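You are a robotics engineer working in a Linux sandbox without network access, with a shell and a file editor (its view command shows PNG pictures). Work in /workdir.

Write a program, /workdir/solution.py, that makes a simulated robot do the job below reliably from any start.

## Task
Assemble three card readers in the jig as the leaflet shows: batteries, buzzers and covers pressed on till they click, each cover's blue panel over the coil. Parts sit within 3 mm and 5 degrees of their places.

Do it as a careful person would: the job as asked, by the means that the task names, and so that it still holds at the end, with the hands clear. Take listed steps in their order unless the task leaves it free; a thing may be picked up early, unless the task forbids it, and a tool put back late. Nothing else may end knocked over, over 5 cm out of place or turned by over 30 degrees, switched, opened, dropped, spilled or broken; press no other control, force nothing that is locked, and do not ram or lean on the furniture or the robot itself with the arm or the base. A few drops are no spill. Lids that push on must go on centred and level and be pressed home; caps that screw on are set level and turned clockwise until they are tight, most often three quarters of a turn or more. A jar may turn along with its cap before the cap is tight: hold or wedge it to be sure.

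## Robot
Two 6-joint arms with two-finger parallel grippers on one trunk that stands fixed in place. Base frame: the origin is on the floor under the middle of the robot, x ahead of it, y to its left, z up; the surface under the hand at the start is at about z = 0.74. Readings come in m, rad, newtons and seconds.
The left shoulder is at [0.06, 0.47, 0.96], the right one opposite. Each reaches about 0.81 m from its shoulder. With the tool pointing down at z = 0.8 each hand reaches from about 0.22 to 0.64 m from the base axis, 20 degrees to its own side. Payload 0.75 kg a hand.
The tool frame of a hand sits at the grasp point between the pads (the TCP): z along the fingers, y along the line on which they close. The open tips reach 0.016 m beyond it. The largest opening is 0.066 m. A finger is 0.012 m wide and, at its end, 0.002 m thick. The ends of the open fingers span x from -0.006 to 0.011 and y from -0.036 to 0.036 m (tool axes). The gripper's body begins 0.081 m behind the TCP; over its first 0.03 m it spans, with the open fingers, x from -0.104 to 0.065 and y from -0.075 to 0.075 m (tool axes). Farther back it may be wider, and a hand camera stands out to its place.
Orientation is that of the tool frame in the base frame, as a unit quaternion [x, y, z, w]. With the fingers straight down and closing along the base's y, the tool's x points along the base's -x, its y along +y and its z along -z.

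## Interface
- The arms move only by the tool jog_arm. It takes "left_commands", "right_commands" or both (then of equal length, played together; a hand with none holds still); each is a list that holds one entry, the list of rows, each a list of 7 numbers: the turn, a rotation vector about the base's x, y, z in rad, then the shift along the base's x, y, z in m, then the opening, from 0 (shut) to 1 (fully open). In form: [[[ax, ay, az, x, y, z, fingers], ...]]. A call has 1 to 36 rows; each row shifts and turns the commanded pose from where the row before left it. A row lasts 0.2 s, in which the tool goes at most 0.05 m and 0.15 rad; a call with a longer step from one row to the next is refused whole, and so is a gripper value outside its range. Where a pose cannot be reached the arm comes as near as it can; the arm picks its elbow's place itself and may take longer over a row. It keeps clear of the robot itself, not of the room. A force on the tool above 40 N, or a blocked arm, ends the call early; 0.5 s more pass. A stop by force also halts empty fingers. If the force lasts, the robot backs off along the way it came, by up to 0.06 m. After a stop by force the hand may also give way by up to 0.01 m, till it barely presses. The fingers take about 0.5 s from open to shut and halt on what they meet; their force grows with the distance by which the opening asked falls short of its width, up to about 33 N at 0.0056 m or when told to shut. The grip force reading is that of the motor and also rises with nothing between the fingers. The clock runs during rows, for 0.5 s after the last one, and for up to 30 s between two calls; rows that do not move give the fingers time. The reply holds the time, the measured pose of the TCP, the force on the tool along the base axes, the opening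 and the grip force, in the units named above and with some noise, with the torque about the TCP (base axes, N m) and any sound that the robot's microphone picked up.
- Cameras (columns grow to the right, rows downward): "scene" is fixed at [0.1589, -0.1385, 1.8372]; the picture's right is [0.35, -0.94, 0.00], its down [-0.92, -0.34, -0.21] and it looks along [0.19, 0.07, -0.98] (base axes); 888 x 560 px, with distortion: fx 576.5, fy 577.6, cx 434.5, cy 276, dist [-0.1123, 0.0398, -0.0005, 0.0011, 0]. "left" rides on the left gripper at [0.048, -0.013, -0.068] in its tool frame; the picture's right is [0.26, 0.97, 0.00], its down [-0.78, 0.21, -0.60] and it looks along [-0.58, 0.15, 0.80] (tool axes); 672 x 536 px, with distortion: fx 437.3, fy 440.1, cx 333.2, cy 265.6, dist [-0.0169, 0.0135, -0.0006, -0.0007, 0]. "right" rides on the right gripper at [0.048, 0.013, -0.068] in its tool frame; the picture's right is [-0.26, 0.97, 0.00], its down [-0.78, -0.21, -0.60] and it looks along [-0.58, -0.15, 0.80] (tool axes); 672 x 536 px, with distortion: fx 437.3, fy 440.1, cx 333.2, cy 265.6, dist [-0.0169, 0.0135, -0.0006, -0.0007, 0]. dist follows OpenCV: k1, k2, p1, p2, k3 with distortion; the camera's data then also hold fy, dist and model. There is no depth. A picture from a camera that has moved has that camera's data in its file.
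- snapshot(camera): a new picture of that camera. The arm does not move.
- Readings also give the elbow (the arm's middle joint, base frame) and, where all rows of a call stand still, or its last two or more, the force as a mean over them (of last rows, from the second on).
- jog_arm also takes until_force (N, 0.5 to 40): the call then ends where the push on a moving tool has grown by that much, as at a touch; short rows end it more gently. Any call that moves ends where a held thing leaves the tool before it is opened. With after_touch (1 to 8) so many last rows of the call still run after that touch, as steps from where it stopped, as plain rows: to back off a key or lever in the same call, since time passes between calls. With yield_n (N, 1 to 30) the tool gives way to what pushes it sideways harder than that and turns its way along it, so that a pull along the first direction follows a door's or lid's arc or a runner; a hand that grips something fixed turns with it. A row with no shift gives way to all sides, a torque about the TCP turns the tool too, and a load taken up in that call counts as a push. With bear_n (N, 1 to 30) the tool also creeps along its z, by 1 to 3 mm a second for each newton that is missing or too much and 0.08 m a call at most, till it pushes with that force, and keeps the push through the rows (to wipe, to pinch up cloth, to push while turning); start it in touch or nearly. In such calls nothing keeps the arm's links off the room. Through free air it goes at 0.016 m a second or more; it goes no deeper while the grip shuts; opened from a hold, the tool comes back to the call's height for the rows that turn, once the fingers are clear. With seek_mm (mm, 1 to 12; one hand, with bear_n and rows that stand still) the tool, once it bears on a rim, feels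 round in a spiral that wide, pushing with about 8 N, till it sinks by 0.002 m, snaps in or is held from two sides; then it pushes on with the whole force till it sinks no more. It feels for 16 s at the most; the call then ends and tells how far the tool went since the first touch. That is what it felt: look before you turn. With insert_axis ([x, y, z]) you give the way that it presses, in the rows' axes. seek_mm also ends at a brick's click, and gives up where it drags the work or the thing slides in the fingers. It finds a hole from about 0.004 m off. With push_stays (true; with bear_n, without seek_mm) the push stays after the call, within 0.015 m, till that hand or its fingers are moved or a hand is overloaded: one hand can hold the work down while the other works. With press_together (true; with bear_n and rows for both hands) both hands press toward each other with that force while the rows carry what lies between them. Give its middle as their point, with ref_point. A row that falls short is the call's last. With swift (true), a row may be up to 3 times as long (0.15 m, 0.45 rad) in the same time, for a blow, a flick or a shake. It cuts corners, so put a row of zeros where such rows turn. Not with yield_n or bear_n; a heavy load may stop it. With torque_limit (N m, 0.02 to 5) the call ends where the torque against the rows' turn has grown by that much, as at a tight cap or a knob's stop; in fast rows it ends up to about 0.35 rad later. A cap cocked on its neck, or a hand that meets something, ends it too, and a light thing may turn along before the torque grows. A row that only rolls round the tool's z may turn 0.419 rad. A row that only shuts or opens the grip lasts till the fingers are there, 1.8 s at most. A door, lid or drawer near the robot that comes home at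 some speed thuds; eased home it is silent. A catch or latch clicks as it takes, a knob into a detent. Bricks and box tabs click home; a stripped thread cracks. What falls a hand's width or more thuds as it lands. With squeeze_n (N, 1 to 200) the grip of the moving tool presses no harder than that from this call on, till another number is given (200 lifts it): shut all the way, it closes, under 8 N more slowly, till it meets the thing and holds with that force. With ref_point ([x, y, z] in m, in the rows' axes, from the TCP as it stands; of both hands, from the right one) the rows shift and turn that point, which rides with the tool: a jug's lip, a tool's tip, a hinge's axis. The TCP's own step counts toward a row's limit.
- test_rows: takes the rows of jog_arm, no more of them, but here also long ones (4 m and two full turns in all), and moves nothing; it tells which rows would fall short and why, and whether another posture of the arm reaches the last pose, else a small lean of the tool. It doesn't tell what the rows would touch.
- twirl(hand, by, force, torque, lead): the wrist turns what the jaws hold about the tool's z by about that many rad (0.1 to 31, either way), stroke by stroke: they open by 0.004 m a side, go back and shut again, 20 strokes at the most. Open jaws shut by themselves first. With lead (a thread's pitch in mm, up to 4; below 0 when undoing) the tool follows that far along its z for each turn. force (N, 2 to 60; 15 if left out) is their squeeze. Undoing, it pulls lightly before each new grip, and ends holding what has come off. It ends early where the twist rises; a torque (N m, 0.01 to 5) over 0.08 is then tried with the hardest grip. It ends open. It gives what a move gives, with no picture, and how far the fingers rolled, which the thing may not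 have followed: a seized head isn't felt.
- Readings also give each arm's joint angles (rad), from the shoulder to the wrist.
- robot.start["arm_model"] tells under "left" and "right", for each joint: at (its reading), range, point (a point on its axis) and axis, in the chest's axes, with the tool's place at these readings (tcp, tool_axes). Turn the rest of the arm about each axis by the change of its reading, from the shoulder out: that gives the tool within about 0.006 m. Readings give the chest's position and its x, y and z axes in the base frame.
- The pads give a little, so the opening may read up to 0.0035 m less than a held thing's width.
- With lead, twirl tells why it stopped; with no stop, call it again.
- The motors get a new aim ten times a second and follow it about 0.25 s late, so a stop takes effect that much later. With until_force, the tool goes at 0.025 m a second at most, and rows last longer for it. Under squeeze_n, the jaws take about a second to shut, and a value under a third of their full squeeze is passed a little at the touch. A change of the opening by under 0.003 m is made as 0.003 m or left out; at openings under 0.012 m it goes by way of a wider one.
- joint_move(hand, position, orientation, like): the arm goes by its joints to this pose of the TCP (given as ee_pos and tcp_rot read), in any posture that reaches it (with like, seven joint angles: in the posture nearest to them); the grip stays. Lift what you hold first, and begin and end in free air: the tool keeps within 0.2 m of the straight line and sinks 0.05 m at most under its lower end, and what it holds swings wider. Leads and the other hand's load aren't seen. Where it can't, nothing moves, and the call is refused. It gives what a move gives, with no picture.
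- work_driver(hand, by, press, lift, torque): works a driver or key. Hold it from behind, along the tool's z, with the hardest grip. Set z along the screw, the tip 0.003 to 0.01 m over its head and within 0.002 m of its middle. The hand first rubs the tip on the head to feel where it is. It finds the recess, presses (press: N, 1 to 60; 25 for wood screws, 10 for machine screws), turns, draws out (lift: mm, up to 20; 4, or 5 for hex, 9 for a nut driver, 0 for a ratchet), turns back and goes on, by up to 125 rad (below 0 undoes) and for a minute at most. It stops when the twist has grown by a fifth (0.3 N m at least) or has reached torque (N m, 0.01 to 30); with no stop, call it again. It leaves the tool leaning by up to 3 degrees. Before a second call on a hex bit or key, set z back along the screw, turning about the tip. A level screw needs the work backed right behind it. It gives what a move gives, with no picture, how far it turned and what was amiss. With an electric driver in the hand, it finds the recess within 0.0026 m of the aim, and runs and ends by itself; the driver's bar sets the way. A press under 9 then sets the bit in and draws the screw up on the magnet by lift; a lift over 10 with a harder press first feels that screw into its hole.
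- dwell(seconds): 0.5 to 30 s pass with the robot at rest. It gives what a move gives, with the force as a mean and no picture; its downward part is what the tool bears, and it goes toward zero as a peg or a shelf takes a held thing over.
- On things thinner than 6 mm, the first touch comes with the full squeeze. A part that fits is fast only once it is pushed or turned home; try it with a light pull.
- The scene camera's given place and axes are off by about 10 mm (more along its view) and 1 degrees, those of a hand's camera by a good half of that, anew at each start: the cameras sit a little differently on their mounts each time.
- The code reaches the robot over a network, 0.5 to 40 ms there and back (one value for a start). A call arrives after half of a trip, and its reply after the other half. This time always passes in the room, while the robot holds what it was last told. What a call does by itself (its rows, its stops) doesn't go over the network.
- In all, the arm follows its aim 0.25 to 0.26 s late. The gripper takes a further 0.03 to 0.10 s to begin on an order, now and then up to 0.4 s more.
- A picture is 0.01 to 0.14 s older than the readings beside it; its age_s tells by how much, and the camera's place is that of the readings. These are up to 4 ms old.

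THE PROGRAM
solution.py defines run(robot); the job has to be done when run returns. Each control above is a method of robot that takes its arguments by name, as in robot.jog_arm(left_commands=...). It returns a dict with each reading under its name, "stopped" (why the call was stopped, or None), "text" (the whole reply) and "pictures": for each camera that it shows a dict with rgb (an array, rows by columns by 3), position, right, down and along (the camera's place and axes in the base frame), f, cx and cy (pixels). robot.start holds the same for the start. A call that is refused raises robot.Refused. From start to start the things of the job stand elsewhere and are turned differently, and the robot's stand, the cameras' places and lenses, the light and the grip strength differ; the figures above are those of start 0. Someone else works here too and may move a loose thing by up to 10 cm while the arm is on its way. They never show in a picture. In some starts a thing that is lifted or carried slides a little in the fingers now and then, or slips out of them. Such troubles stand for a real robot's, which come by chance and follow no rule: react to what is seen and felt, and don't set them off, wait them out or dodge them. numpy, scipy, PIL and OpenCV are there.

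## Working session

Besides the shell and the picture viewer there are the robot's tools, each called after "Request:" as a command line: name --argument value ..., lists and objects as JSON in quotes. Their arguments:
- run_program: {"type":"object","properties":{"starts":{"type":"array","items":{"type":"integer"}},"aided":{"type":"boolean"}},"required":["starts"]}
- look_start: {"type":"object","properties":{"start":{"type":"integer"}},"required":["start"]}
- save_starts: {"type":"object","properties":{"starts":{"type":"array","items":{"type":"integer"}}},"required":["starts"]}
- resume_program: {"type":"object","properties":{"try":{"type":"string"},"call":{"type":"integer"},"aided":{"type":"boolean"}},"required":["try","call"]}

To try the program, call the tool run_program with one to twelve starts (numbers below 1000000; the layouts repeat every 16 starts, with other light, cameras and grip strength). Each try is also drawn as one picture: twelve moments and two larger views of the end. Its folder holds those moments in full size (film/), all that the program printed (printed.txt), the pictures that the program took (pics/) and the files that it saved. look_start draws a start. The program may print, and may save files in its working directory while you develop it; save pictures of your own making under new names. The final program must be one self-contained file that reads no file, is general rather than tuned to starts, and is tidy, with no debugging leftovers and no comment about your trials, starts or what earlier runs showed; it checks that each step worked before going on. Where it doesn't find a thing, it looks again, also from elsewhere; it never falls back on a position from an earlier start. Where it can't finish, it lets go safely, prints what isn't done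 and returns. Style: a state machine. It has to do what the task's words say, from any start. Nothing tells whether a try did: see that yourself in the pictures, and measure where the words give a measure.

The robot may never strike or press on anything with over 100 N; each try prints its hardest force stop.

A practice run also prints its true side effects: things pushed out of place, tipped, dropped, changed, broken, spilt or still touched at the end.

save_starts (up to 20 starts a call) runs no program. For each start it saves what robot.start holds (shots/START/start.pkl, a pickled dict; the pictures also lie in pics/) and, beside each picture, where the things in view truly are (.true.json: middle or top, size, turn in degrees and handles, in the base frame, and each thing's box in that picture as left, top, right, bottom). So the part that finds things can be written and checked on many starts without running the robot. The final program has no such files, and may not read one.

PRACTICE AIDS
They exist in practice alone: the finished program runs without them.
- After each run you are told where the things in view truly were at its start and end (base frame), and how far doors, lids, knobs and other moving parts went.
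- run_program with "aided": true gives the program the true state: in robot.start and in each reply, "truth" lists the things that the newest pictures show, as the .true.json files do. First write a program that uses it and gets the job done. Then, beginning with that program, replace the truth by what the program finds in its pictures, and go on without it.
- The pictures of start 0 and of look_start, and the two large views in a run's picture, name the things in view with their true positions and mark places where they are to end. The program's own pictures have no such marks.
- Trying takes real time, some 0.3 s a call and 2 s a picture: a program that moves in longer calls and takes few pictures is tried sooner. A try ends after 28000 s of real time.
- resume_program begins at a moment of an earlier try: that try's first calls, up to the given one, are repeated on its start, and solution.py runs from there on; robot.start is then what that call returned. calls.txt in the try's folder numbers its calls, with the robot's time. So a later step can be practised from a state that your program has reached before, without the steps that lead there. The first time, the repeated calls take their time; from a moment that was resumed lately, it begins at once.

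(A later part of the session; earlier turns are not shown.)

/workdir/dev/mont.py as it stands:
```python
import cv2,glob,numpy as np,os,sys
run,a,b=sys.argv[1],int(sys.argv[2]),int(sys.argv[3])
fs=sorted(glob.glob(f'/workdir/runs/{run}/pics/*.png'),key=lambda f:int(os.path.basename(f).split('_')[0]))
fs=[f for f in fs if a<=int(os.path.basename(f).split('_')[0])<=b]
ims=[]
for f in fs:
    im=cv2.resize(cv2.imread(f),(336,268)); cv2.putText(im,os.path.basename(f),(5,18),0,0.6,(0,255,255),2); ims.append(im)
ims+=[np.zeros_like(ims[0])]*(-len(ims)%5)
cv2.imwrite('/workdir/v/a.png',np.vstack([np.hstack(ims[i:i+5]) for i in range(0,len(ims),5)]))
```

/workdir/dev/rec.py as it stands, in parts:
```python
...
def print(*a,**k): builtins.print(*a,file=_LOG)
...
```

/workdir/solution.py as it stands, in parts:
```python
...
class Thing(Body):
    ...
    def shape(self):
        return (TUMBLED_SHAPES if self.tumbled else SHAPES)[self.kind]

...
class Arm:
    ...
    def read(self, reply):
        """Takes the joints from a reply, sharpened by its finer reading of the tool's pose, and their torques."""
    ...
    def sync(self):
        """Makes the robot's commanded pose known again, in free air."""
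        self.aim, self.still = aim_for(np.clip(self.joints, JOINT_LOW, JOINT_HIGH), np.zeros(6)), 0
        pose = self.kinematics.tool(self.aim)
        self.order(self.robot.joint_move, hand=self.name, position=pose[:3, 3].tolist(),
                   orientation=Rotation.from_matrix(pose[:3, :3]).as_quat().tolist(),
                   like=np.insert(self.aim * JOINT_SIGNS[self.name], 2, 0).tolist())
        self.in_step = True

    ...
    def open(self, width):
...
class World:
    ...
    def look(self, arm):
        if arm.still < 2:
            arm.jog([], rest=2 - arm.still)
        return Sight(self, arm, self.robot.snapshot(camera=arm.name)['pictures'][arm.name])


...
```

View /workdir/v/a.png

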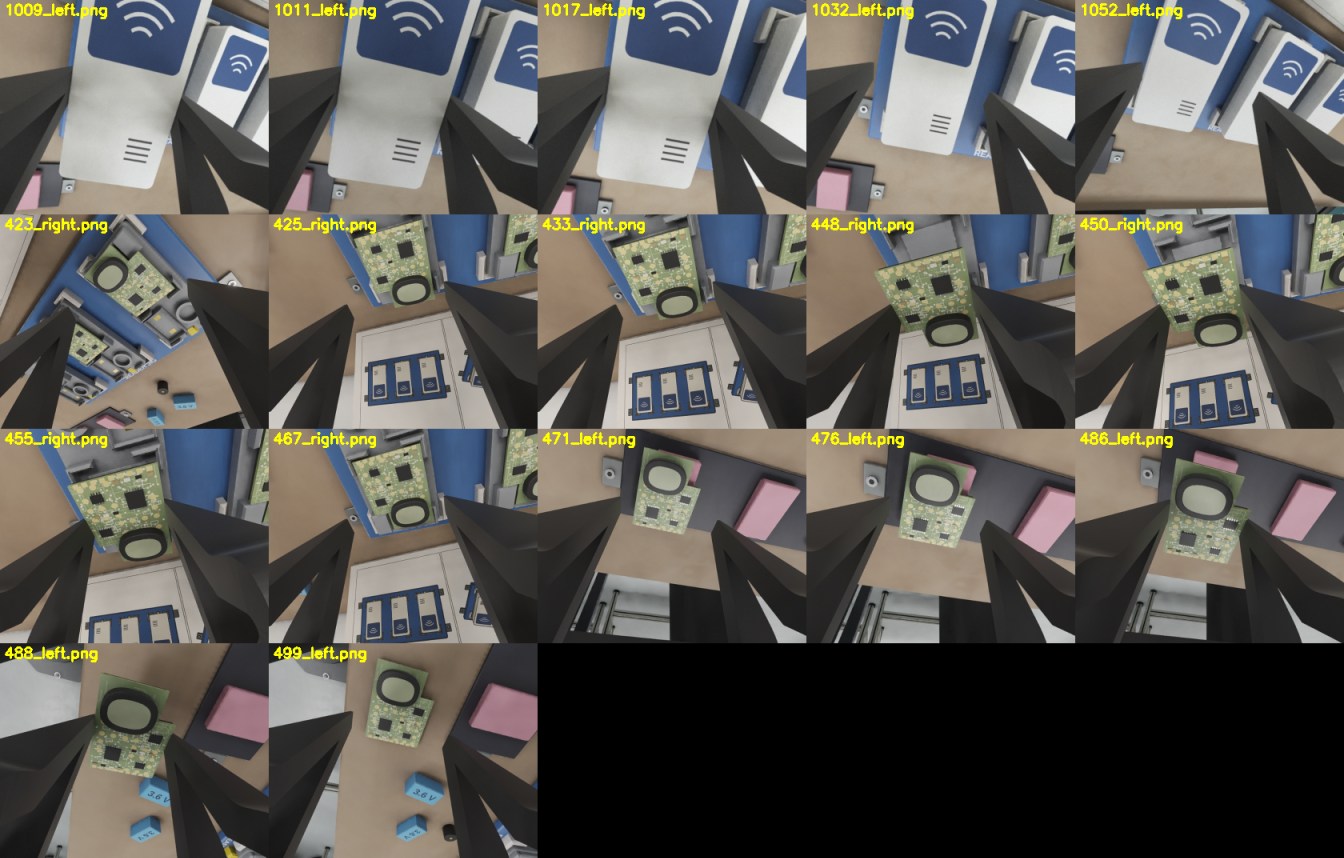

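Request:
run_program --starts '[271,272,273,274,275,276,277,278,279,280,281,282]' --aided false

```text
start 271: the program ran to its end; ended at 1064 s after 915 calls; force stops 0; side effects: none; picture: runs/045_start271/film.png
truly, at the start (base frame, m): reader chassis middle [0.514, 0.18, 0.749], turned 104.0 degrees; reader board middle [0.36, 0.277, 0.756], turned -93.0 degrees; reader chassis middle [0.519, 0.274, 0.749], turned -96.0 degrees; reader board middle [0.363, 0.2, 0.756], turned -88.0 degrees; reader chassis middle [0.543, 0.414, 0.749], turned 21.0 degrees; reader board middle [0.363, 0.122, 0.756], turned -86.0 degrees; battery pack middle [0.375, -0.17, 0.747], turned 162.0 degrees; buzzer middle [0.348, 0.004, 0.747], turned 120.0 degrees; reader cover middle [0.342, -0.254, 0.75], turned -119.0 degrees; battery pack middle [0.287, 0.153, 0.747], turned -76.0 degrees; buzzer middle [0.348, -0.108, 0.747], turned -73.0 degrees; reader cover middle [0.626, -0.353, 0.75], turned -48.0 degrees; battery pack middle [0.293, 0.009, 0.747], turned -143.0 degrees; buzzer middle [0.405, -0.075, 0.747], turned -105.0 degrees; reader cover middle [0.431, -0.393, 0.75], turned 43.0 degrees; leaflet middle [0.673, -0.041, 0.887], turned -88.0 degrees
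truly, at the end (base frame, m): reader chassis middle [0.508, -0.13, 0.766], turned -90.0 degrees; reader chassis middle [0.509, -0.04, 0.766], turned -90.0 degrees; reader chassis middle [0.508, 0.05, 0.766], turned -90.0 degrees; reader cover middle [0.508, 0.05, 0.777], turned -90.0 degrees; reader cover middle [0.509, -0.04, 0.777], turned -90.0 degrees; reader cover middle [0.508, -0.13, 0.777], turned -90.0 degrees; untested board middle [0.306, -0.846, 0.777], turned -90.0 degrees; untested board middle [0.41, -0.846, 0.777], turned -90.0 degrees
All three card readers are assembled.

start 272: the program ran to its end; ended at 1033 s after 914 calls; force stops 0; side effects: none; picture: runs/045_start272/film.png
truly, at the start (base frame, m): reader chassis middle [0.518, 0.172, 0.749], turned -83.0 degrees; reader board middle [0.363, 0.278, 0.756], turned -93.0 degrees; reader chassis middle [0.552, 0.274, 0.749], turned -108.0 degrees; reader board middle [0.363, 0.2, 0.756], turned -88.0 degrees; reader chassis middle [0.467, 0.373, 0.749], turned 82.0 degrees; reader board middle [0.363, 0.122, 0.756], turned -86.0 degrees; battery pack middle [0.336, -0.122, 0.747], turned -59.0 degrees; buzzer middle [0.326, -0.181, 0.747], turned 144.0 degrees; reader cover middle [0.477, -0.244, 0.75], turned -94.0 degrees; battery pack middle [0.342, -0.309, 0.747], turned -17.0 degrees; buzzer middle [0.327, -0.075, 0.747], turned -95.0 degrees; reader cover middle [0.472, -0.375, 0.75], turned -76.0 degrees; battery pack middle [0.379, -0.014, 0.747], turned -133.0 degrees; buzzer middle [0.385, -0.43, 0.747], turned -81.0 degrees; reader cover middle [0.613, -0.454, 0.75], turned -86.0 degrees; leaflet middle [0.669, -0.013, 0.887], turned -94.0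 degrees
truly, at the end (base frame, m): reader chassis middle [0.507, 0.051, 0.766], turned -90.0 degrees; reader chassis middle [0.509, -0.129, 0.766], turned -90.0 degrees; reader chassis middle [0.507, -0.04, 0.766], turned -90.0 degrees; reader cover middle [0.509, -0.129, 0.777], turned -90.0 degrees; reader cover middle [0.507, 0.051, 0.777], turned -90.0 degrees; reader cover middle [0.507, -0.04, 0.777], turned -90.0 degrees
insert: the right arm was stopped: stopped in row 3 (right hand): the held thing left the tool; the commanded pose is now the measured one
All three card readers are assembled.

start 273: the program ran to its end; ended at 1001 s after 923 calls; force stops 0; side effects: none; picture: runs/045_start273/film.png
truly, at the start (base frame, m): reader chassis middle [0.518, 0.267, 0.749], turned -90.0 degrees; reader board middle [0.363, 0.378, 0.756], turned -93.0 degrees; reader chassis middle [0.483, 0.368, 0.749], turned -95.0 degrees; reader board middle [0.363, 0.3, 0.756], turned -88.0 degrees; reader chassis middle [0.559, 0.546, 0.749], turned 1.0 degrees; reader board middle [0.366, 0.223, 0.756], turned -85.0 degrees; battery pack middle [0.267, 0.079, 0.747], turned 162.0 degrees; buzzer middle [0.318, 0.044, 0.747], turned 108.0 degrees; reader cover middle [0.509, -0.177, 0.75], turned -76.0 degrees; battery pack middle [0.375, 0.12, 0.747], turned 39.0 degrees; buzzer middle [0.579, -0.346, 0.747], turned -68.0 degrees; reader cover middle [0.327, -0.109, 0.75], turned 72.0 degrees; battery pack middle [0.585, -0.266, 0.747], turned 100.0 degrees; buzzer middle [0.427, -0.296, 0.747], turned -155.0 degrees; reader cover middle [0.387, -0.392, 0.75], turned 35.0 degrees; leaflet middle [0.685, 0.058, 0.887], turned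 -89.0 degrees
truly, at the end (base frame, m): reader chassis middle [0.509, -0.029, 0.766], turned -90.0 degrees; reader chassis middle [0.508, 0.15, 0.766], turned -90.0 degrees; reader chassis middle [0.508, 0.06, 0.766], turned -90.0 degrees; reader cover middle [0.508, 0.06, 0.777], turned -90.0 degrees; reader cover middle [0.509, -0.029, 0.777], turned -90.0 degrees; reader cover middle [0.508, 0.15, 0.777], turned -90.0 degrees; untested board middle [0.306, -0.746, 0.777], turned -90.0 degrees; untested board middle [0.41, -0.746, 0.777], turned -90.0 degrees; untested board middle [0.306, -0.82, 0.777], turned -90.0 degrees; small board tray middle [0.358, -0.82, 0.772], turned -90.0 degrees; untested board middle [0.41, -0.82, 0.777], turned -90.0 degrees
All three card readers are assembled.

start 274: the program ran to its end; ended at 1001 s after 867 calls; force stops 0; side effects: none; picture: runs/045_start274/film.png
truly, at the start (base frame, m): reader chassis middle [0.479, 0.257, 0.749], turned -82.0 degrees; reader board middle [0.363, 0.378, 0.756], turned -93.0 degrees; reader chassis middle [0.53, 0.361, 0.749], turned -104.0 degrees; reader board middle [0.363, 0.3, 0.756], turned -88.0 degrees; reader chassis middle [0.593, 0.496, 0.749], turned 100.0 degrees; reader board middle [0.364, 0.227, 0.756], turned -88.0 degrees; battery pack middle [0.304, 0.063, 0.747], turned 132.0 degrees; buzzer middle [0.29, -0.078, 0.747], turned -84.0 degrees; reader cover middle [0.496, -0.207, 0.75], turned 140.0 degrees; battery pack middle [0.295, 0.157, 0.747], turned 91.0 degrees; buzzer middle [0.336, -0.053, 0.747], turned 164.0 degrees; reader cover middle [0.416, -0.368, 0.75], turned -179.0 degrees; battery pack middle [0.401, 0.056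, 0.747], turned 0.0 degrees; buzzer middle [0.334, -0.107, 0.747], turned 157.0 degrees; reader cover middle [0.34, -0.207, 0.75], turned 166.0 degrees; leaflet middle [0.682, 0.06, 0.887], turned -90.0 degrees
truly, at the end (base frame, m): reader chassis middle [0.508, 0.15, 0.766], turned -90.0 degrees; reader chassis middle [0.508, 0.06, 0.766], turned -90.0 degrees; reader chassis middle [0.507, -0.031, 0.766], turned -90.0 degrees; reader cover middle [0.508, 0.15, 0.777], turned -90.0 degrees; reader cover middle [0.508, 0.06, 0.777], turned -90.0 degrees; reader cover middle [0.507, -0.031, 0.777], turned -90.0 degrees; untested board middle [0.306, -0.746, 0.777], turned -90.0 degrees; untested board middle [0.41, -0.746, 0.777], turned -90.0 degrees; small board tray middle [0.358, -0.82, 0.772], turned -90.0 degrees; untested board middle [0.41, -0.82, 0.777], turned -90.0 degrees
All three card readers are assembled.

start 275: the program ran to its end; ended at 1004 s after 906 calls; force stops 0; side effects: none; picture: runs/045_start275/film.png
truly, at the start (base frame, m): reader chassis middle [0.478, 0.229, 0.749], turned -115.0 degrees; reader board middle [0.363, 0.328, 0.756], turned -93.0 degrees; reader chassis middle [0.656, 0.354, 0.749], turned 111.0 degrees; reader board middle [0.361, 0.253, 0.756], turned -91.0 degrees; reader chassis middle [0.489, 0.448, 0.749], turned 119.0 degrees; reader board middle [0.36, 0.166, 0.756], turned -89.0 degrees; battery pack middle [0.292, -0.146, 0.747], turned 101.0 degrees; buzzer middle [0.351, 0.036, 0.747], turned -84.0 degrees; reader cover middle [0.399, -0.167, 0.75], turned 76.0 degrees; battery pack middle [0.39, -0.029, 0.747], turned -112.0 degrees; buzzer middle [0.376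, 0.082, 0.747], turned -61.0 degrees; reader cover middle [0.639, -0.299, 0.75], turned 2.0 degrees; battery pack middle [0.372, -0.25, 0.747], turned -86.0 degrees; buzzer middle [0.417, -0.349, 0.747], turned -63.0 degrees; reader cover middle [0.478, -0.454, 0.75], turned 109.0 degrees; leaflet middle [0.666, 0.025, 0.887], turned -89.0 degrees
truly, at the end (base frame, m): reader chassis middle [0.507, 0.009, 0.766], turned -90.0 degrees; reader chassis middle [0.508, -0.08, 0.766], turned -90.0 degrees; reader chassis middle [0.507, 0.1, 0.766], turned -90.0 degrees; reader cover middle [0.508, -0.08, 0.777], turned -90.0 degrees; reader cover middle [0.507, 0.1, 0.777], turned -90.0 degrees; reader cover middle [0.507, 0.009, 0.777], turned -90.0 degrees; untested board middle [0.306, -0.796, 0.777], turned -90.0 degrees; untested board middle [0.41, -0.796, 0.777], turned -90.0 degrees; untested board middle [0.306, -0.87, 0.777], turned -90.0 degrees
All three card readers are assembled.

start 276: the program ran to its end; ended at 1221 s after 1063 calls; force stops 0; side effects: none; picture: runs/045_start276/film.png
truly, at the start (base frame, m): reader chassis middle [0.692, 0.456, 0.749], turned 142.0 degrees; reader board middle [0.413, 0.278, 0.756], turned -93.0 degrees; reader chassis middle [0.638, 0.239, 0.749], turned -126.0 degrees; reader board middle [0.413, 0.2, 0.756], turned -88.0 degrees; reader chassis middle [0.474, 0.398, 0.749], turned -9.0 degrees; reader board middle [0.413, 0.123, 0.756], turned -89.0 degrees; battery pack middle [0.487, -0.341, 0.747], turned -8.0 degrees; buzzer middle [0.514, -0.473, 0.747], turned 136.0 degrees; reader cover middle [0.428, -0.529, 0.75], turned 134.0 degrees; battery pack middle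 [0.436, 0.042, 0.747], turned -156.0 degrees; buzzer middle [0.453, -0.431, 0.747], turned 52.0 degrees; reader cover middle [0.604, -0.421, 0.75], turned 5.0 degrees; battery pack middle [0.333, 0.162, 0.747], turned 160.0 degrees; buzzer middle [0.332, -0.037, 0.747], turned 162.0 degrees; reader cover middle [0.481, -0.258, 0.75], turned 94.0 degrees
truly, at the end (base frame, m): reader chassis middle [0.559, -0.04, 0.766], turned -90.0 degrees; reader chassis middle [0.559, -0.129, 0.766], turned -90.0 degrees; reader chassis middle [0.557, 0.051, 0.766], turned -90.0 degrees; reader cover middle [0.557, 0.051, 0.777], turned -90.0 degrees; reader cover middle [0.559, -0.04, 0.777], turned -90.0 degrees; reader cover middle [0.559, -0.129, 0.777], turned -90.0 degrees; untested board middle [0.356, -0.846, 0.777], turned -90.0 degrees
All three card readers are assembled.

start 277: the program ran to its end; ended at 935 s after 894 calls; force stops 0; side effects: none; picture: runs/045_start277/film.png
truly, at the start (base frame, m): reader chassis middle [0.29, 0.105, 0.749], turned -2.0 degrees; reader board middle [0.362, 0.231, 0.756], turned -98.0 degrees; reader chassis middle [0.396, 0.386, 0.749], turned 109.0 degrees; reader board middle [0.363, 0.15, 0.756], turned -88.0 degrees; reader chassis middle [0.535, 0.257, 0.749], turned -128.0 degrees; reader board middle [0.363, 0.072, 0.756], turned -86.0 degrees; battery pack middle [0.296, -0.105, 0.747], turned 92.0 degrees; buzzer middle [0.585, -0.302, 0.747], turned -30.0 degrees; reader cover middle [0.507, -0.288, 0.75], turned -29.0 degrees; battery pack middle [0.331, -0.182, 0.747], turned -68.0 degrees; buzzer middle [0.487, -0.519, 0.747], turned -47.0 degrees; reader cover middle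 [0.424, -0.4, 0.75], turned -92.0 degrees; battery pack middle [0.467, 0.101, 0.747], turned -139.0 degrees; buzzer middle [0.402, -0.115, 0.747], turned -145.0 degrees; reader cover middle [0.612, -0.465, 0.75], turned -80.0 degrees; leaflet middle [0.687, -0.097, 0.887], turned -90.0 degrees
truly, at the end (base frame, m): reader chassis middle [0.507, -0.091, 0.766], turned -90.0 degrees; reader chassis middle [0.507, -0.001, 0.766], turned -90.0 degrees; reader board middle [0.53, 0.0, 0.774], turned -90.0 degrees; reader chassis middle [0.507, -0.18, 0.766], turned -90.0 degrees; reader board middle [0.53, -0.09, 0.774], turned -90.0 degrees; reader cover middle [0.507, -0.18, 0.777], turned -90.0 degrees; battery pack middle [0.477, -0.078, 0.774], turned -90.0 degrees; reader cover middle [0.507, -0.001, 0.777], turned -90.0 degrees; battery pack middle [0.477, 0.012, 0.774], turned -90.0 degrees; reader cover middle [0.507, -0.091, 0.777], turned -90.0 degrees
grip: the cover is not under the hand
All three card readers are assembled.

start 278: the program ran to its end; ended at 1089 s after 1077 calls; force stops 0; side effects: none; picture: runs/045_start278/film.png
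truly, at the start (base frame, m): reader chassis middle [0.47, 0.144, 0.749], turned 55.0 degrees; reader board middle [0.313, 0.228, 0.756], turned -93.0 degrees; reader chassis middle [0.299, 0.351, 0.749], turned 164.0 degrees; reader board middle [0.313, 0.15, 0.756], turned -88.0 degrees; reader chassis middle [0.421, 0.303, 0.749], turned -7.0 degrees; reader board middle [0.313, 0.072, 0.756], turned -86.0 degrees; battery pack middle [0.321, -0.085, 0.747], turned -140.0 degrees; buzzer middle [0.392, -0.394, 0.747], turned -101.0 degrees; reader cover middle [0.339, -0.336, 0.75], turned -92.0 degrees; battery pack middle [0.341, -0.469, 0.747], turned -46.0 degrees; buzzer middle [0.59, -0.37, 0.747], turned -172.0 degrees; reader cover middle [0.46, -0.385, 0.75], turned -8.0 degrees; battery pack middle [0.31, -0.224, 0.747], turned -135.0 degrees; buzzer middle [0.26, -0.118, 0.747], turned -178.0 degrees; reader cover middle [0.442, -0.571, 0.75], turned 33.0 degrees; leaflet middle [0.611, -0.088, 0.887], turned -90.0 degrees
truly, at the end (base frame, m): reader chassis middle [0.459, -0.179, 0.766], turned -90.0 degrees; reader board middle [0.481, -0.179, 0.774], turned -90.0 degrees; reader chassis middle [0.459, -0.089, 0.766], turned -90.0 degrees; reader board middle [0.481, 0.001, 0.774], turned -90.0 degrees; reader chassis middle [0.459, 0.001, 0.766], turned -90.0 degrees; reader board middle [0.48, -0.089, 0.774], turned -90.0 degrees; battery pack middle [0.429, -0.077, 0.774], turned -90.0 degrees; reader cover middle [0.459, 0.001, 0.777], turned -90.0 degrees; reader cover middle [0.459, -0.089, 0.777], turned -90.0 degrees; reader cover middle [0.459, -0.179, 0.777], turned -90.0 degrees
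grip: the left arm was stopped: stopped in row 6 (left hand): the held thing left the tool; the commanded pose is now the measured one
bring: the left arm was stopped: stopped in row 10 (left hand): the held thing left the tool; the commanded pose is now the measured one
All three card readers are assembled.

start 279: the program ran to its end; ended at 1185 s after 1050 calls; force stops 0; side effects: none; picture: runs/045_start279/film.png
truly, at the start (base frame, m): reader chassis middle [0.512, 0.063, 0.749], turned 76.0 degrees; reader board middle [0.36, 0.18, 0.756], turned -90.0 degrees; reader chassis middle [0.493, 0.196, 0.749], turned -167.0 degrees; reader board middle [0.363, 0.1, 0.756], turned -88.0 degrees; reader chassis middle [0.612, 0.252, 0.749], turned 39.0 degrees; reader board middle [0.363, 0.022, 0.756], turned -86.0 degrees; battery pack middle [0.337, -0.133, 0.747], turned 150.0 degrees; buzzer middle [0.385, -0.131, 0.747], turned 159.0 degrees; reader cover middle [0.433, -0.347, 0.75], turned -121.0 degrees; battery pack middle [0.329, -0.065, 0.747], turned -107.0 degrees; buzzer middle [0.489, -0.446, 0.747], turned -66.0 degrees; reader cover middle [0.374, -0.564, 0.75], turned -89.0 degrees; battery pack middle [0.636, -0.398, 0.747], turned 71.0 degrees; buzzer middle [0.325, -0.288, 0.747], turned -74.0 degrees; reader cover middle [0.499, -0.561, 0.75], turned 180.0 degrees; leaflet middle [0.672, -0.104, 0.887], turned -87.0 degrees
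truly, at the end (base frame, m): reader chassis middle [0.508, -0.05, 0.766], turned -90.0 degrees; reader chassis middle [0.509, -0.139, 0.766], turned -90.0 degrees; reader board middle [0.529, -0.229, 0.774], turned -90.0 degrees; reader chassis middle [0.508, -0.229, 0.766], turned -90.0 degrees; reader board middle [0.531, -0.139, 0.774], turned -90.0 degrees; battery pack middle [0.479, -0.127, 0.774], turned 90.0 degrees; buzzer middle [0.477, -0.152, 0.773], turned 146.0 degrees; reader cover middle [0.508, -0.229, 0.777], turned -90.0 degrees; battery pack middle [0.478, -0.217, 0.774], turned -90.0 degrees; buzzer middle [0.476, -0.242, 0.773], turned -22.0 degrees; reader cover middle [0.508, -0.05, 0.777], turned -90.0 degrees; battery pack middle [0.478, -0.037, 0.774], turned 89.0 degrees; reader cover middle [0.509, -0.139, 0.777], turned -90.0 degrees
All three card readers are assembled.

start 280: the program ran to its end; ended at 953 s after 855 calls; force stops 0; side effects: none; picture: runs/045_start280/film.png
truly, at the start (base frame, m): reader chassis middle [0.432, 0.275, 0.749], turned 78.0 degrees; reader board middle [0.313, 0.383, 0.756], turned -92.0 degrees; reader chassis middle [0.472, 0.372, 0.749], turned -85.0 degrees; reader board middle [0.313, 0.3, 0.756], turned -88.0 degrees; reader chassis middle [0.6, 0.511, 0.749], turned -149.0 degrees; reader board middle [0.311, 0.219, 0.756], turned -90.0 degrees; battery pack middle [0.245, 0.147, 0.747], turned 95.0 degrees; buzzer middle [0.523, -0.384, 0.747], turned 10.0 degrees; reader cover middle [0.559, -0.248, 0.75], turned -60.0 degrees; battery pack middle [0.401, -0.153, 0.747], turned 6.0 degrees; buzzer middle [0.316, -0.101, 0.747], turned -136.0 degrees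; reader cover middle [0.328, -0.195, 0.75], turned 168.0 degrees; battery pack middle [0.249, -0.013, 0.747], turned 146.0 degrees; buzzer middle [0.593, -0.373, 0.747], turned -29.0 degrees; reader cover middle [0.319, -0.334, 0.75], turned 85.0 degrees; leaflet middle [0.613, 0.06, 0.887], turned -89.0 degrees
truly, at the end (base frame, m): reader chassis middle [0.457, 0.15, 0.766], turned -90.0 degrees; reader chassis middle [0.457, 0.059, 0.766], turned -90.0 degrees; reader chassis middle [0.459, -0.029, 0.766], turned -90.0 degrees; reader cover middle [0.457, 0.15, 0.777], turned -90.0 degrees; reader cover middle [0.459, -0.029, 0.777], turned -90.0 degrees; reader cover middle [0.457, 0.059, 0.777], turned -90.0 degrees; untested board middle [0.256, -0.746, 0.777], turned -90.0 degrees; untested board middle [0.36, -0.746, 0.777], turned -90.0 degrees; small board tray middle [0.308, -0.82, 0.772], turned -90.0 degrees
All three card readers are assembled.

start 281: the program ran to its end; ended at 1038 s after 910 calls; force stops 0; side effects: none; picture: runs/045_start281/film.png
truly, at the start (base frame, m): reader chassis middle [0.486, 0.198, 0.749], turned 152.0 degrees; reader board middle [0.363, 0.278, 0.756], turned -93.0 degrees; reader chassis middle [0.275, 0.236, 0.749], turned -179.0 degrees; reader board middle [0.361, 0.2, 0.756], turned -93.0 degrees; reader chassis middle [0.651, 0.432, 0.749], turned -159.0 degrees; reader board middle [0.363, 0.122, 0.756], turned -86.0 degrees; battery pack middle [0.352, -0.03, 0.747], turned -58.0 degrees; buzzer middle [0.299, -0.144, 0.747], turned 69.0 degrees; reader cover middle [0.391, -0.186, 0.75], turned -122.0 degrees; battery pack middle [0.359, -0.348, 0.747], turned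 -16.0 degrees; buzzer middle [0.29, -0.345, 0.747], turned 83.0 degrees; reader cover middle [0.54, -0.346, 0.75], turned -117.0 degrees; battery pack middle [0.302, 0.025, 0.747], turned -9.0 degrees; buzzer middle [0.487, -0.216, 0.747], turned 50.0 degrees; reader cover middle [0.501, -0.516, 0.75], turned 132.0 degrees; leaflet middle [0.675, -0.003, 0.887], turned -89.0 degrees
truly, at the end (base frame, m): reader chassis middle [0.507, 0.051, 0.766], turned -90.0 degrees; reader chassis middle [0.509, -0.129, 0.766], turned -90.0 degrees; reader chassis middle [0.507, -0.04, 0.766], turned -90.0 degrees; reader cover middle [0.507, 0.051, 0.777], turned -90.0 degrees; reader cover middle [0.509, -0.129, 0.777], turned -90.0 degrees; reader cover middle [0.507, -0.04, 0.777], turned -90.0 degrees; untested board middle [0.41, -0.846, 0.777], turned -90.0 degrees
All three card readers are assembled.

start 282: the program ran to its end; ended at 990 s after 895 calls; force stops 0; side effects: none; picture: runs/045_start282/film.png
truly, at the start (base frame, m): reader chassis middle [0.433, 0.235, 0.749], turned 80.0 degrees; reader board middle [0.313, 0.326, 0.756], turned -93.0 degrees; reader chassis middle [0.571, 0.305, 0.749], turned -94.0 degrees; reader board middle [0.313, 0.25, 0.756], turned -88.0 degrees; reader chassis middle [0.515, 0.422, 0.749], turned -44.0 degrees; reader board middle [0.313, 0.172, 0.756], turned -86.0 degrees; battery pack middle [0.358, -0.19, 0.747], turned 128.0 degrees; buzzer middle [0.497, -0.17, 0.747], turned -103.0 degrees; reader cover middle [0.362, -0.342, 0.75], turned 134.0 degrees; battery pack middle [0.318, -0.006, 0.747], turned 43.0 degrees; buzzer middle [0.231, -0.056, 0.747], turned -126.0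 degrees; reader cover middle [0.534, -0.273, 0.75], turned 47.0 degrees; battery pack middle [0.304, 0.082, 0.747], turned 18.0 degrees; buzzer middle [0.257, -0.303, 0.747], turned -28.0 degrees; reader cover middle [0.439, -0.455, 0.75], turned -100.0 degrees; leaflet middle [0.627, 0.028, 0.887], turned -93.0 degrees
truly, at the end (base frame, m): reader chassis middle [0.459, 0.1, 0.766], turned -90.0 degrees; reader chassis middle [0.459, -0.079, 0.766], turned -90.0 degrees; reader chassis middle [0.457, 0.009, 0.766], turned -90.0 degrees; reader cover middle [0.457, 0.009, 0.777], turned -90.0 degrees; reader cover middle [0.459, 0.1, 0.777], turned -90.0 degrees; reader cover middle [0.459, -0.079, 0.777], turned -90.0 degrees; untested board middle [0.256, -0.796, 0.777], turned -90.0 degrees; untested board middle [0.36, -0.796, 0.777], turned -90.0 degrees
All three card readers are assembled.
```

```bash
cd /workdir && md5sum solution.py final_044.py && python3 - <<'E'
import os,cv2,glob,numpy as np
ims=[]
for d in sorted(glob.glob('runs/04[45]_*')):
    im=cv2.imread(sorted(glob.glob(d+'/film/*.png'))[-1]); h,w=im.shape[:2]
    im=cv2.resize(im[:int(h*0.8),int(w*0.08):int(w*0.92)],(400,240),interpolation=cv2.INTER_AREA); cv2.putText(im,d[-3:],(5,18),0,0.6,(0,255,255),2); ims.append(im)
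cv2.imwrite('v/b.png',np.vstack([np.hstack(ims[i:i+4]) for i in range(0,24,4)]))
out=[]
for s in (272,278):
    L=[l.split() for l in open(f'runs/045_start{s}/calls.txt')]; n=0
    fs=sorted(int(f.split('_')[0]) for f in os.listdir(f'runs/045_start{s}/pics') if f.endswith('png'))
    print(s,fs[:8])
    for l in L[4:]:
        n+=l[3]=='snapshot'
        if l[3]=='joint_move':
            i=np.searchsorted(fs,int(l[0])+n); print(s,l,n,fs[i])
            os.system(f'python3 dev/mont.py 045_start{s} {fs[i-2]} {fs[i+2]}'); out.append(cv2.imread('v/a.png')[:268])
cv2.imwrite('v/a.png',cv2.resize(np.vstack(out),None,fx=0.8,fy=0.8,interpolation=cv2.INTER_AREA))
E
```

```text
faa701191820406810f37f9e7a389955  solution.py
faa701191820406810f37f9e7a389955  final_044.py
272 [0, 0, 0, 6, 10, 13, 17, 19]
272 ['296', '355.0', 's', 'joint_move'] 48 348
278 [0, 0, 0, 6, 10, 13, 17, 19]
278 ['87', '121.1', 's', 'joint_move'] 15 108
278 ['396', '438.8', 's', 'joint_move'] 58 458
```

View /workdir/v/b.png

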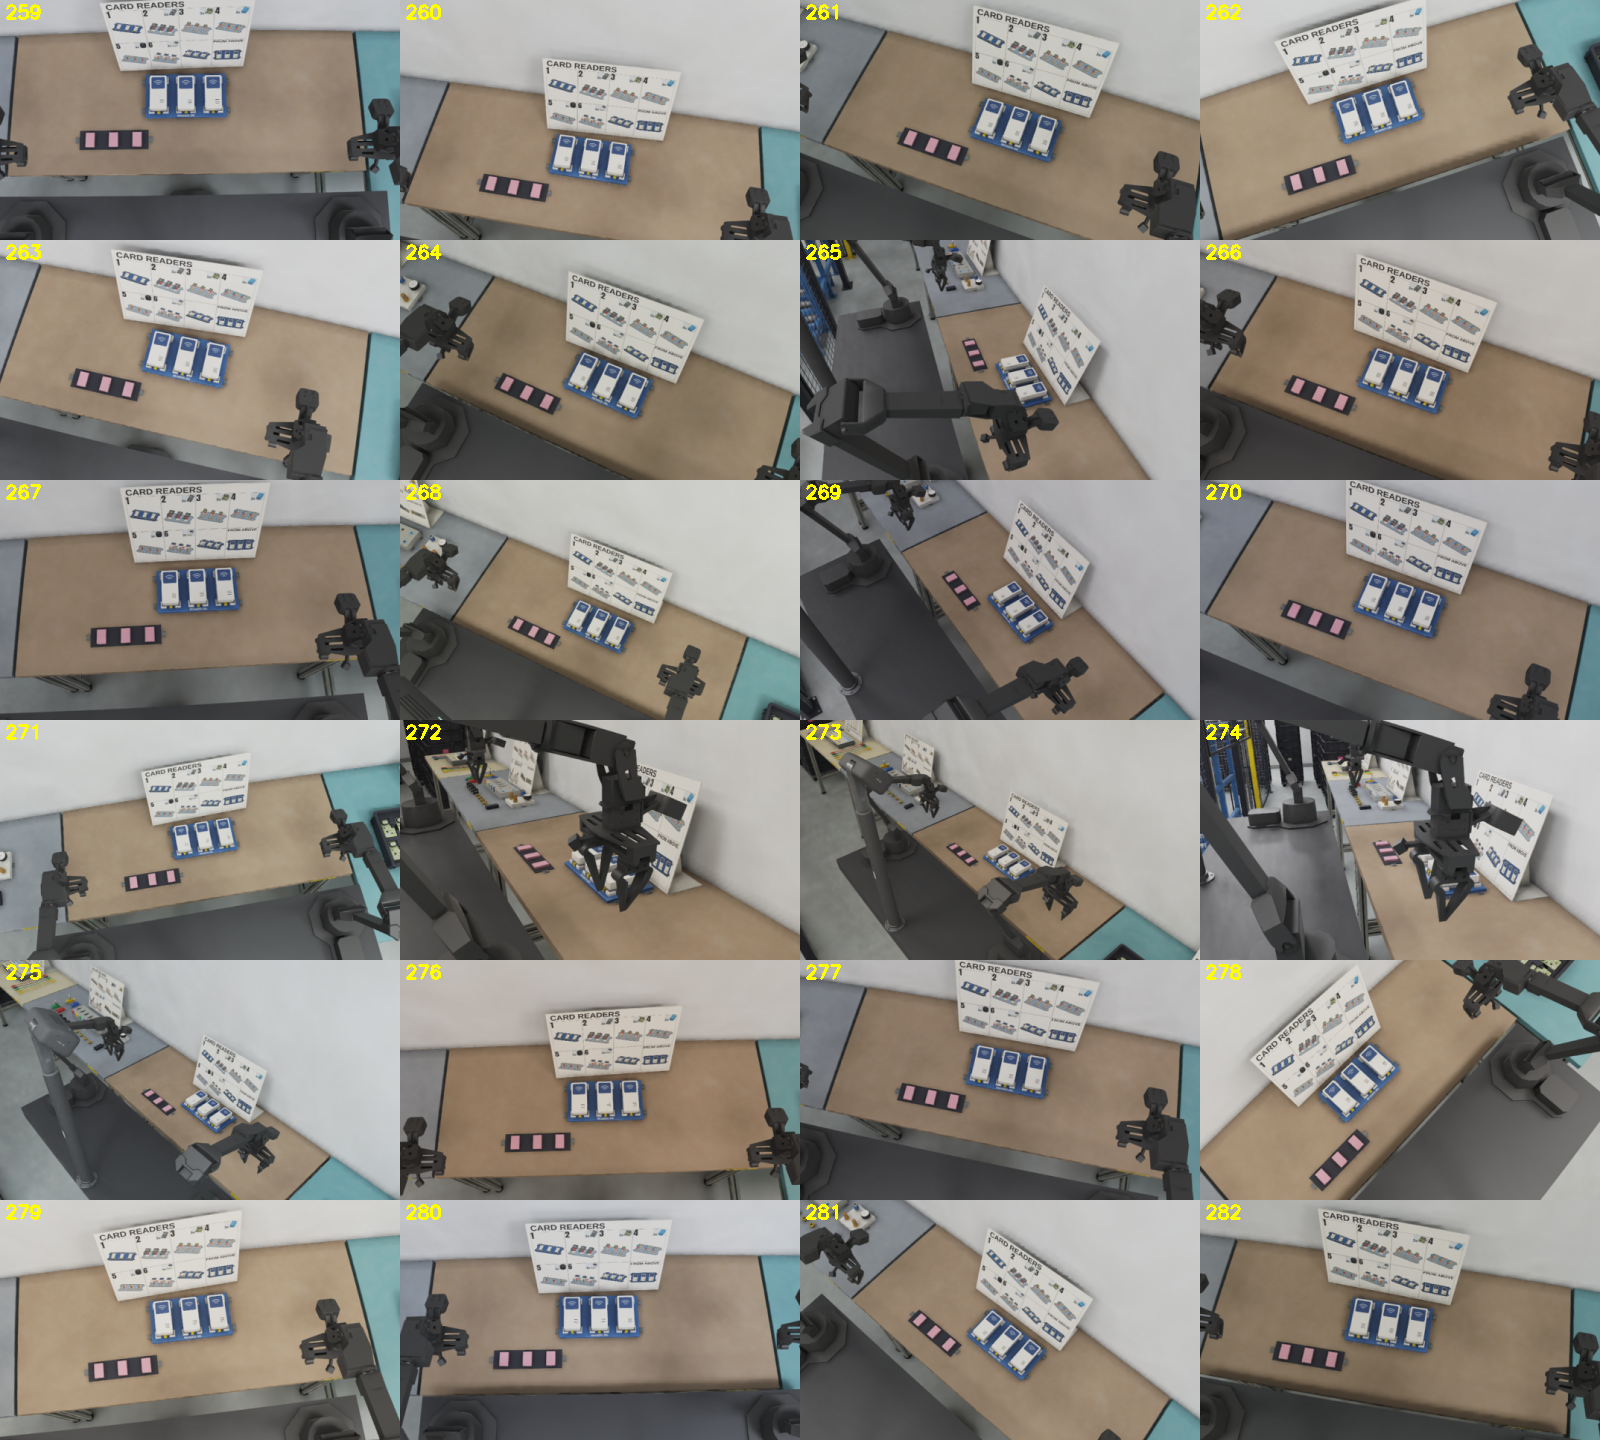

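View /workdir/v/a.png

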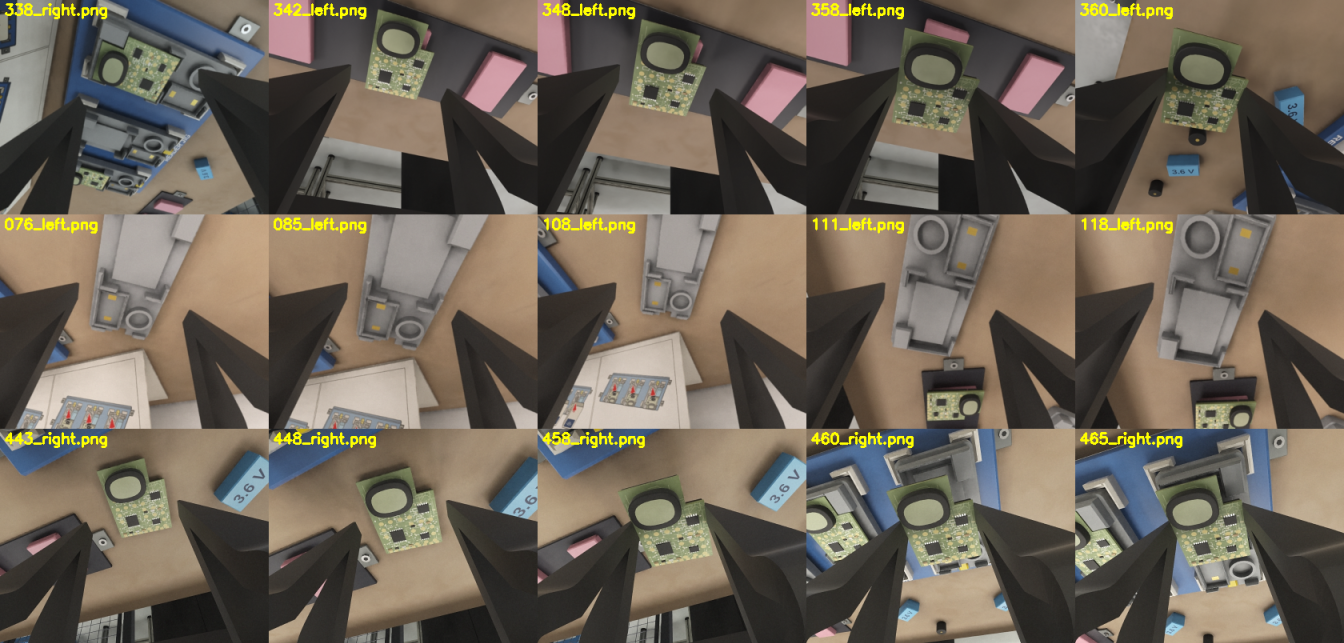

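```bash
cd /workdir && python3 - <<'E'
import os,cv2,numpy as np
out=[]
for s,a,b in ((278,415,443),(277,735,960)):
    os.system(f'python3 dev/mont.py 045_start{s} {a} {b}'); out.append(cv2.imread('v/a.png'))
cv2.imwrite('v/a.png',cv2.resize(np.vstack(out),None,fx=0.62,fy=0.62,interpolation=cv2.INTER_AREA))
E
```

```text
(no output)
```

View /workdir/v/a.png

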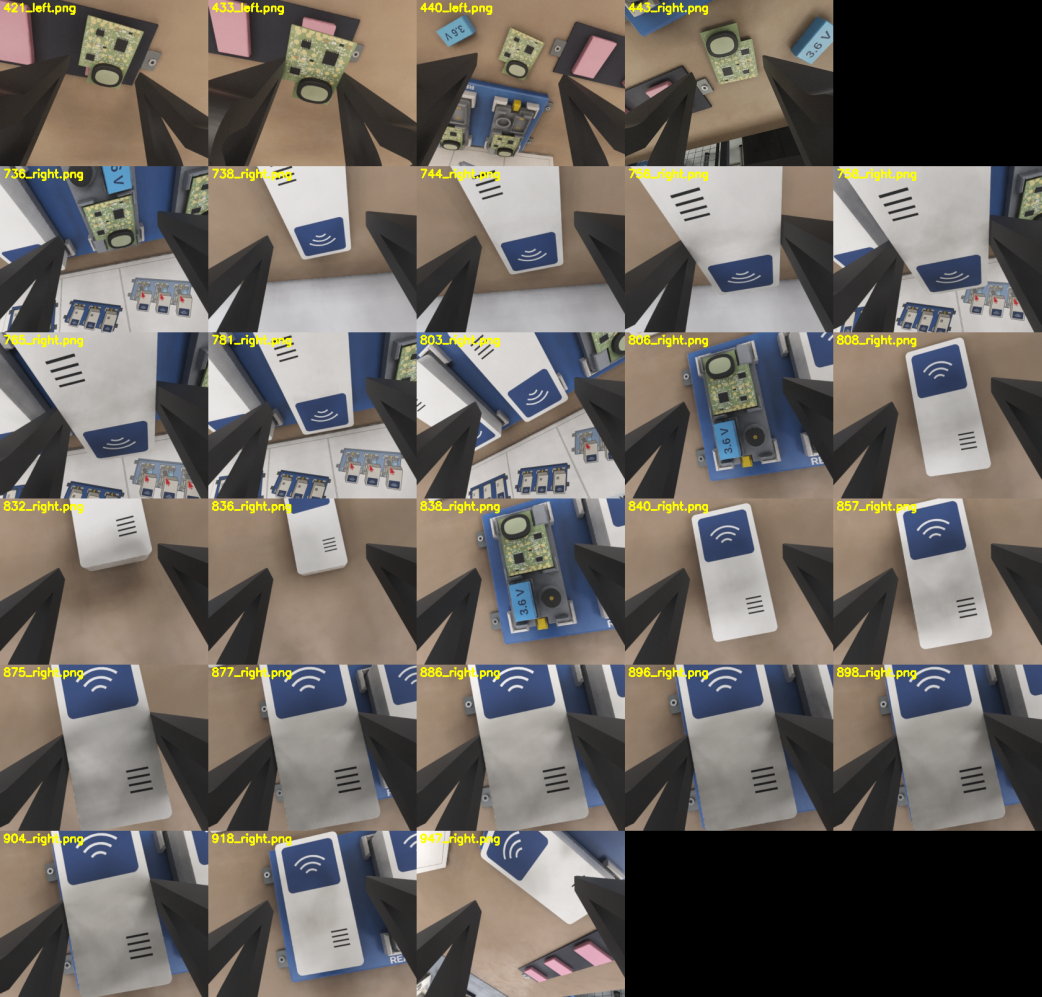

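```bash
cd /workdir && cmp solution.py runs/045_start282/solution.py && cmp solution.py runs/044_start259/solution.py && echo same-as-tested; grep -n -E "^import|^from|[^._a-z]open\(|pickle|truth|imwrite|print\(" solution.py; python3 -c "import ast;ast.parse(open('solution.py').read());print('ok')"
```

```text
same-as-tested
8:import cv2
9:import numpy as np
10:from scipy.spatial import ConvexHull
11:from scipy.spatial.transform import Rotation
1168:    def open(self, width):
2162:                print(f'{state.__name__}: {trouble}')
2586:        print('Not done: ' + ', '.join(missing) if missing else 'All three card readers are assembled.')
ok
```

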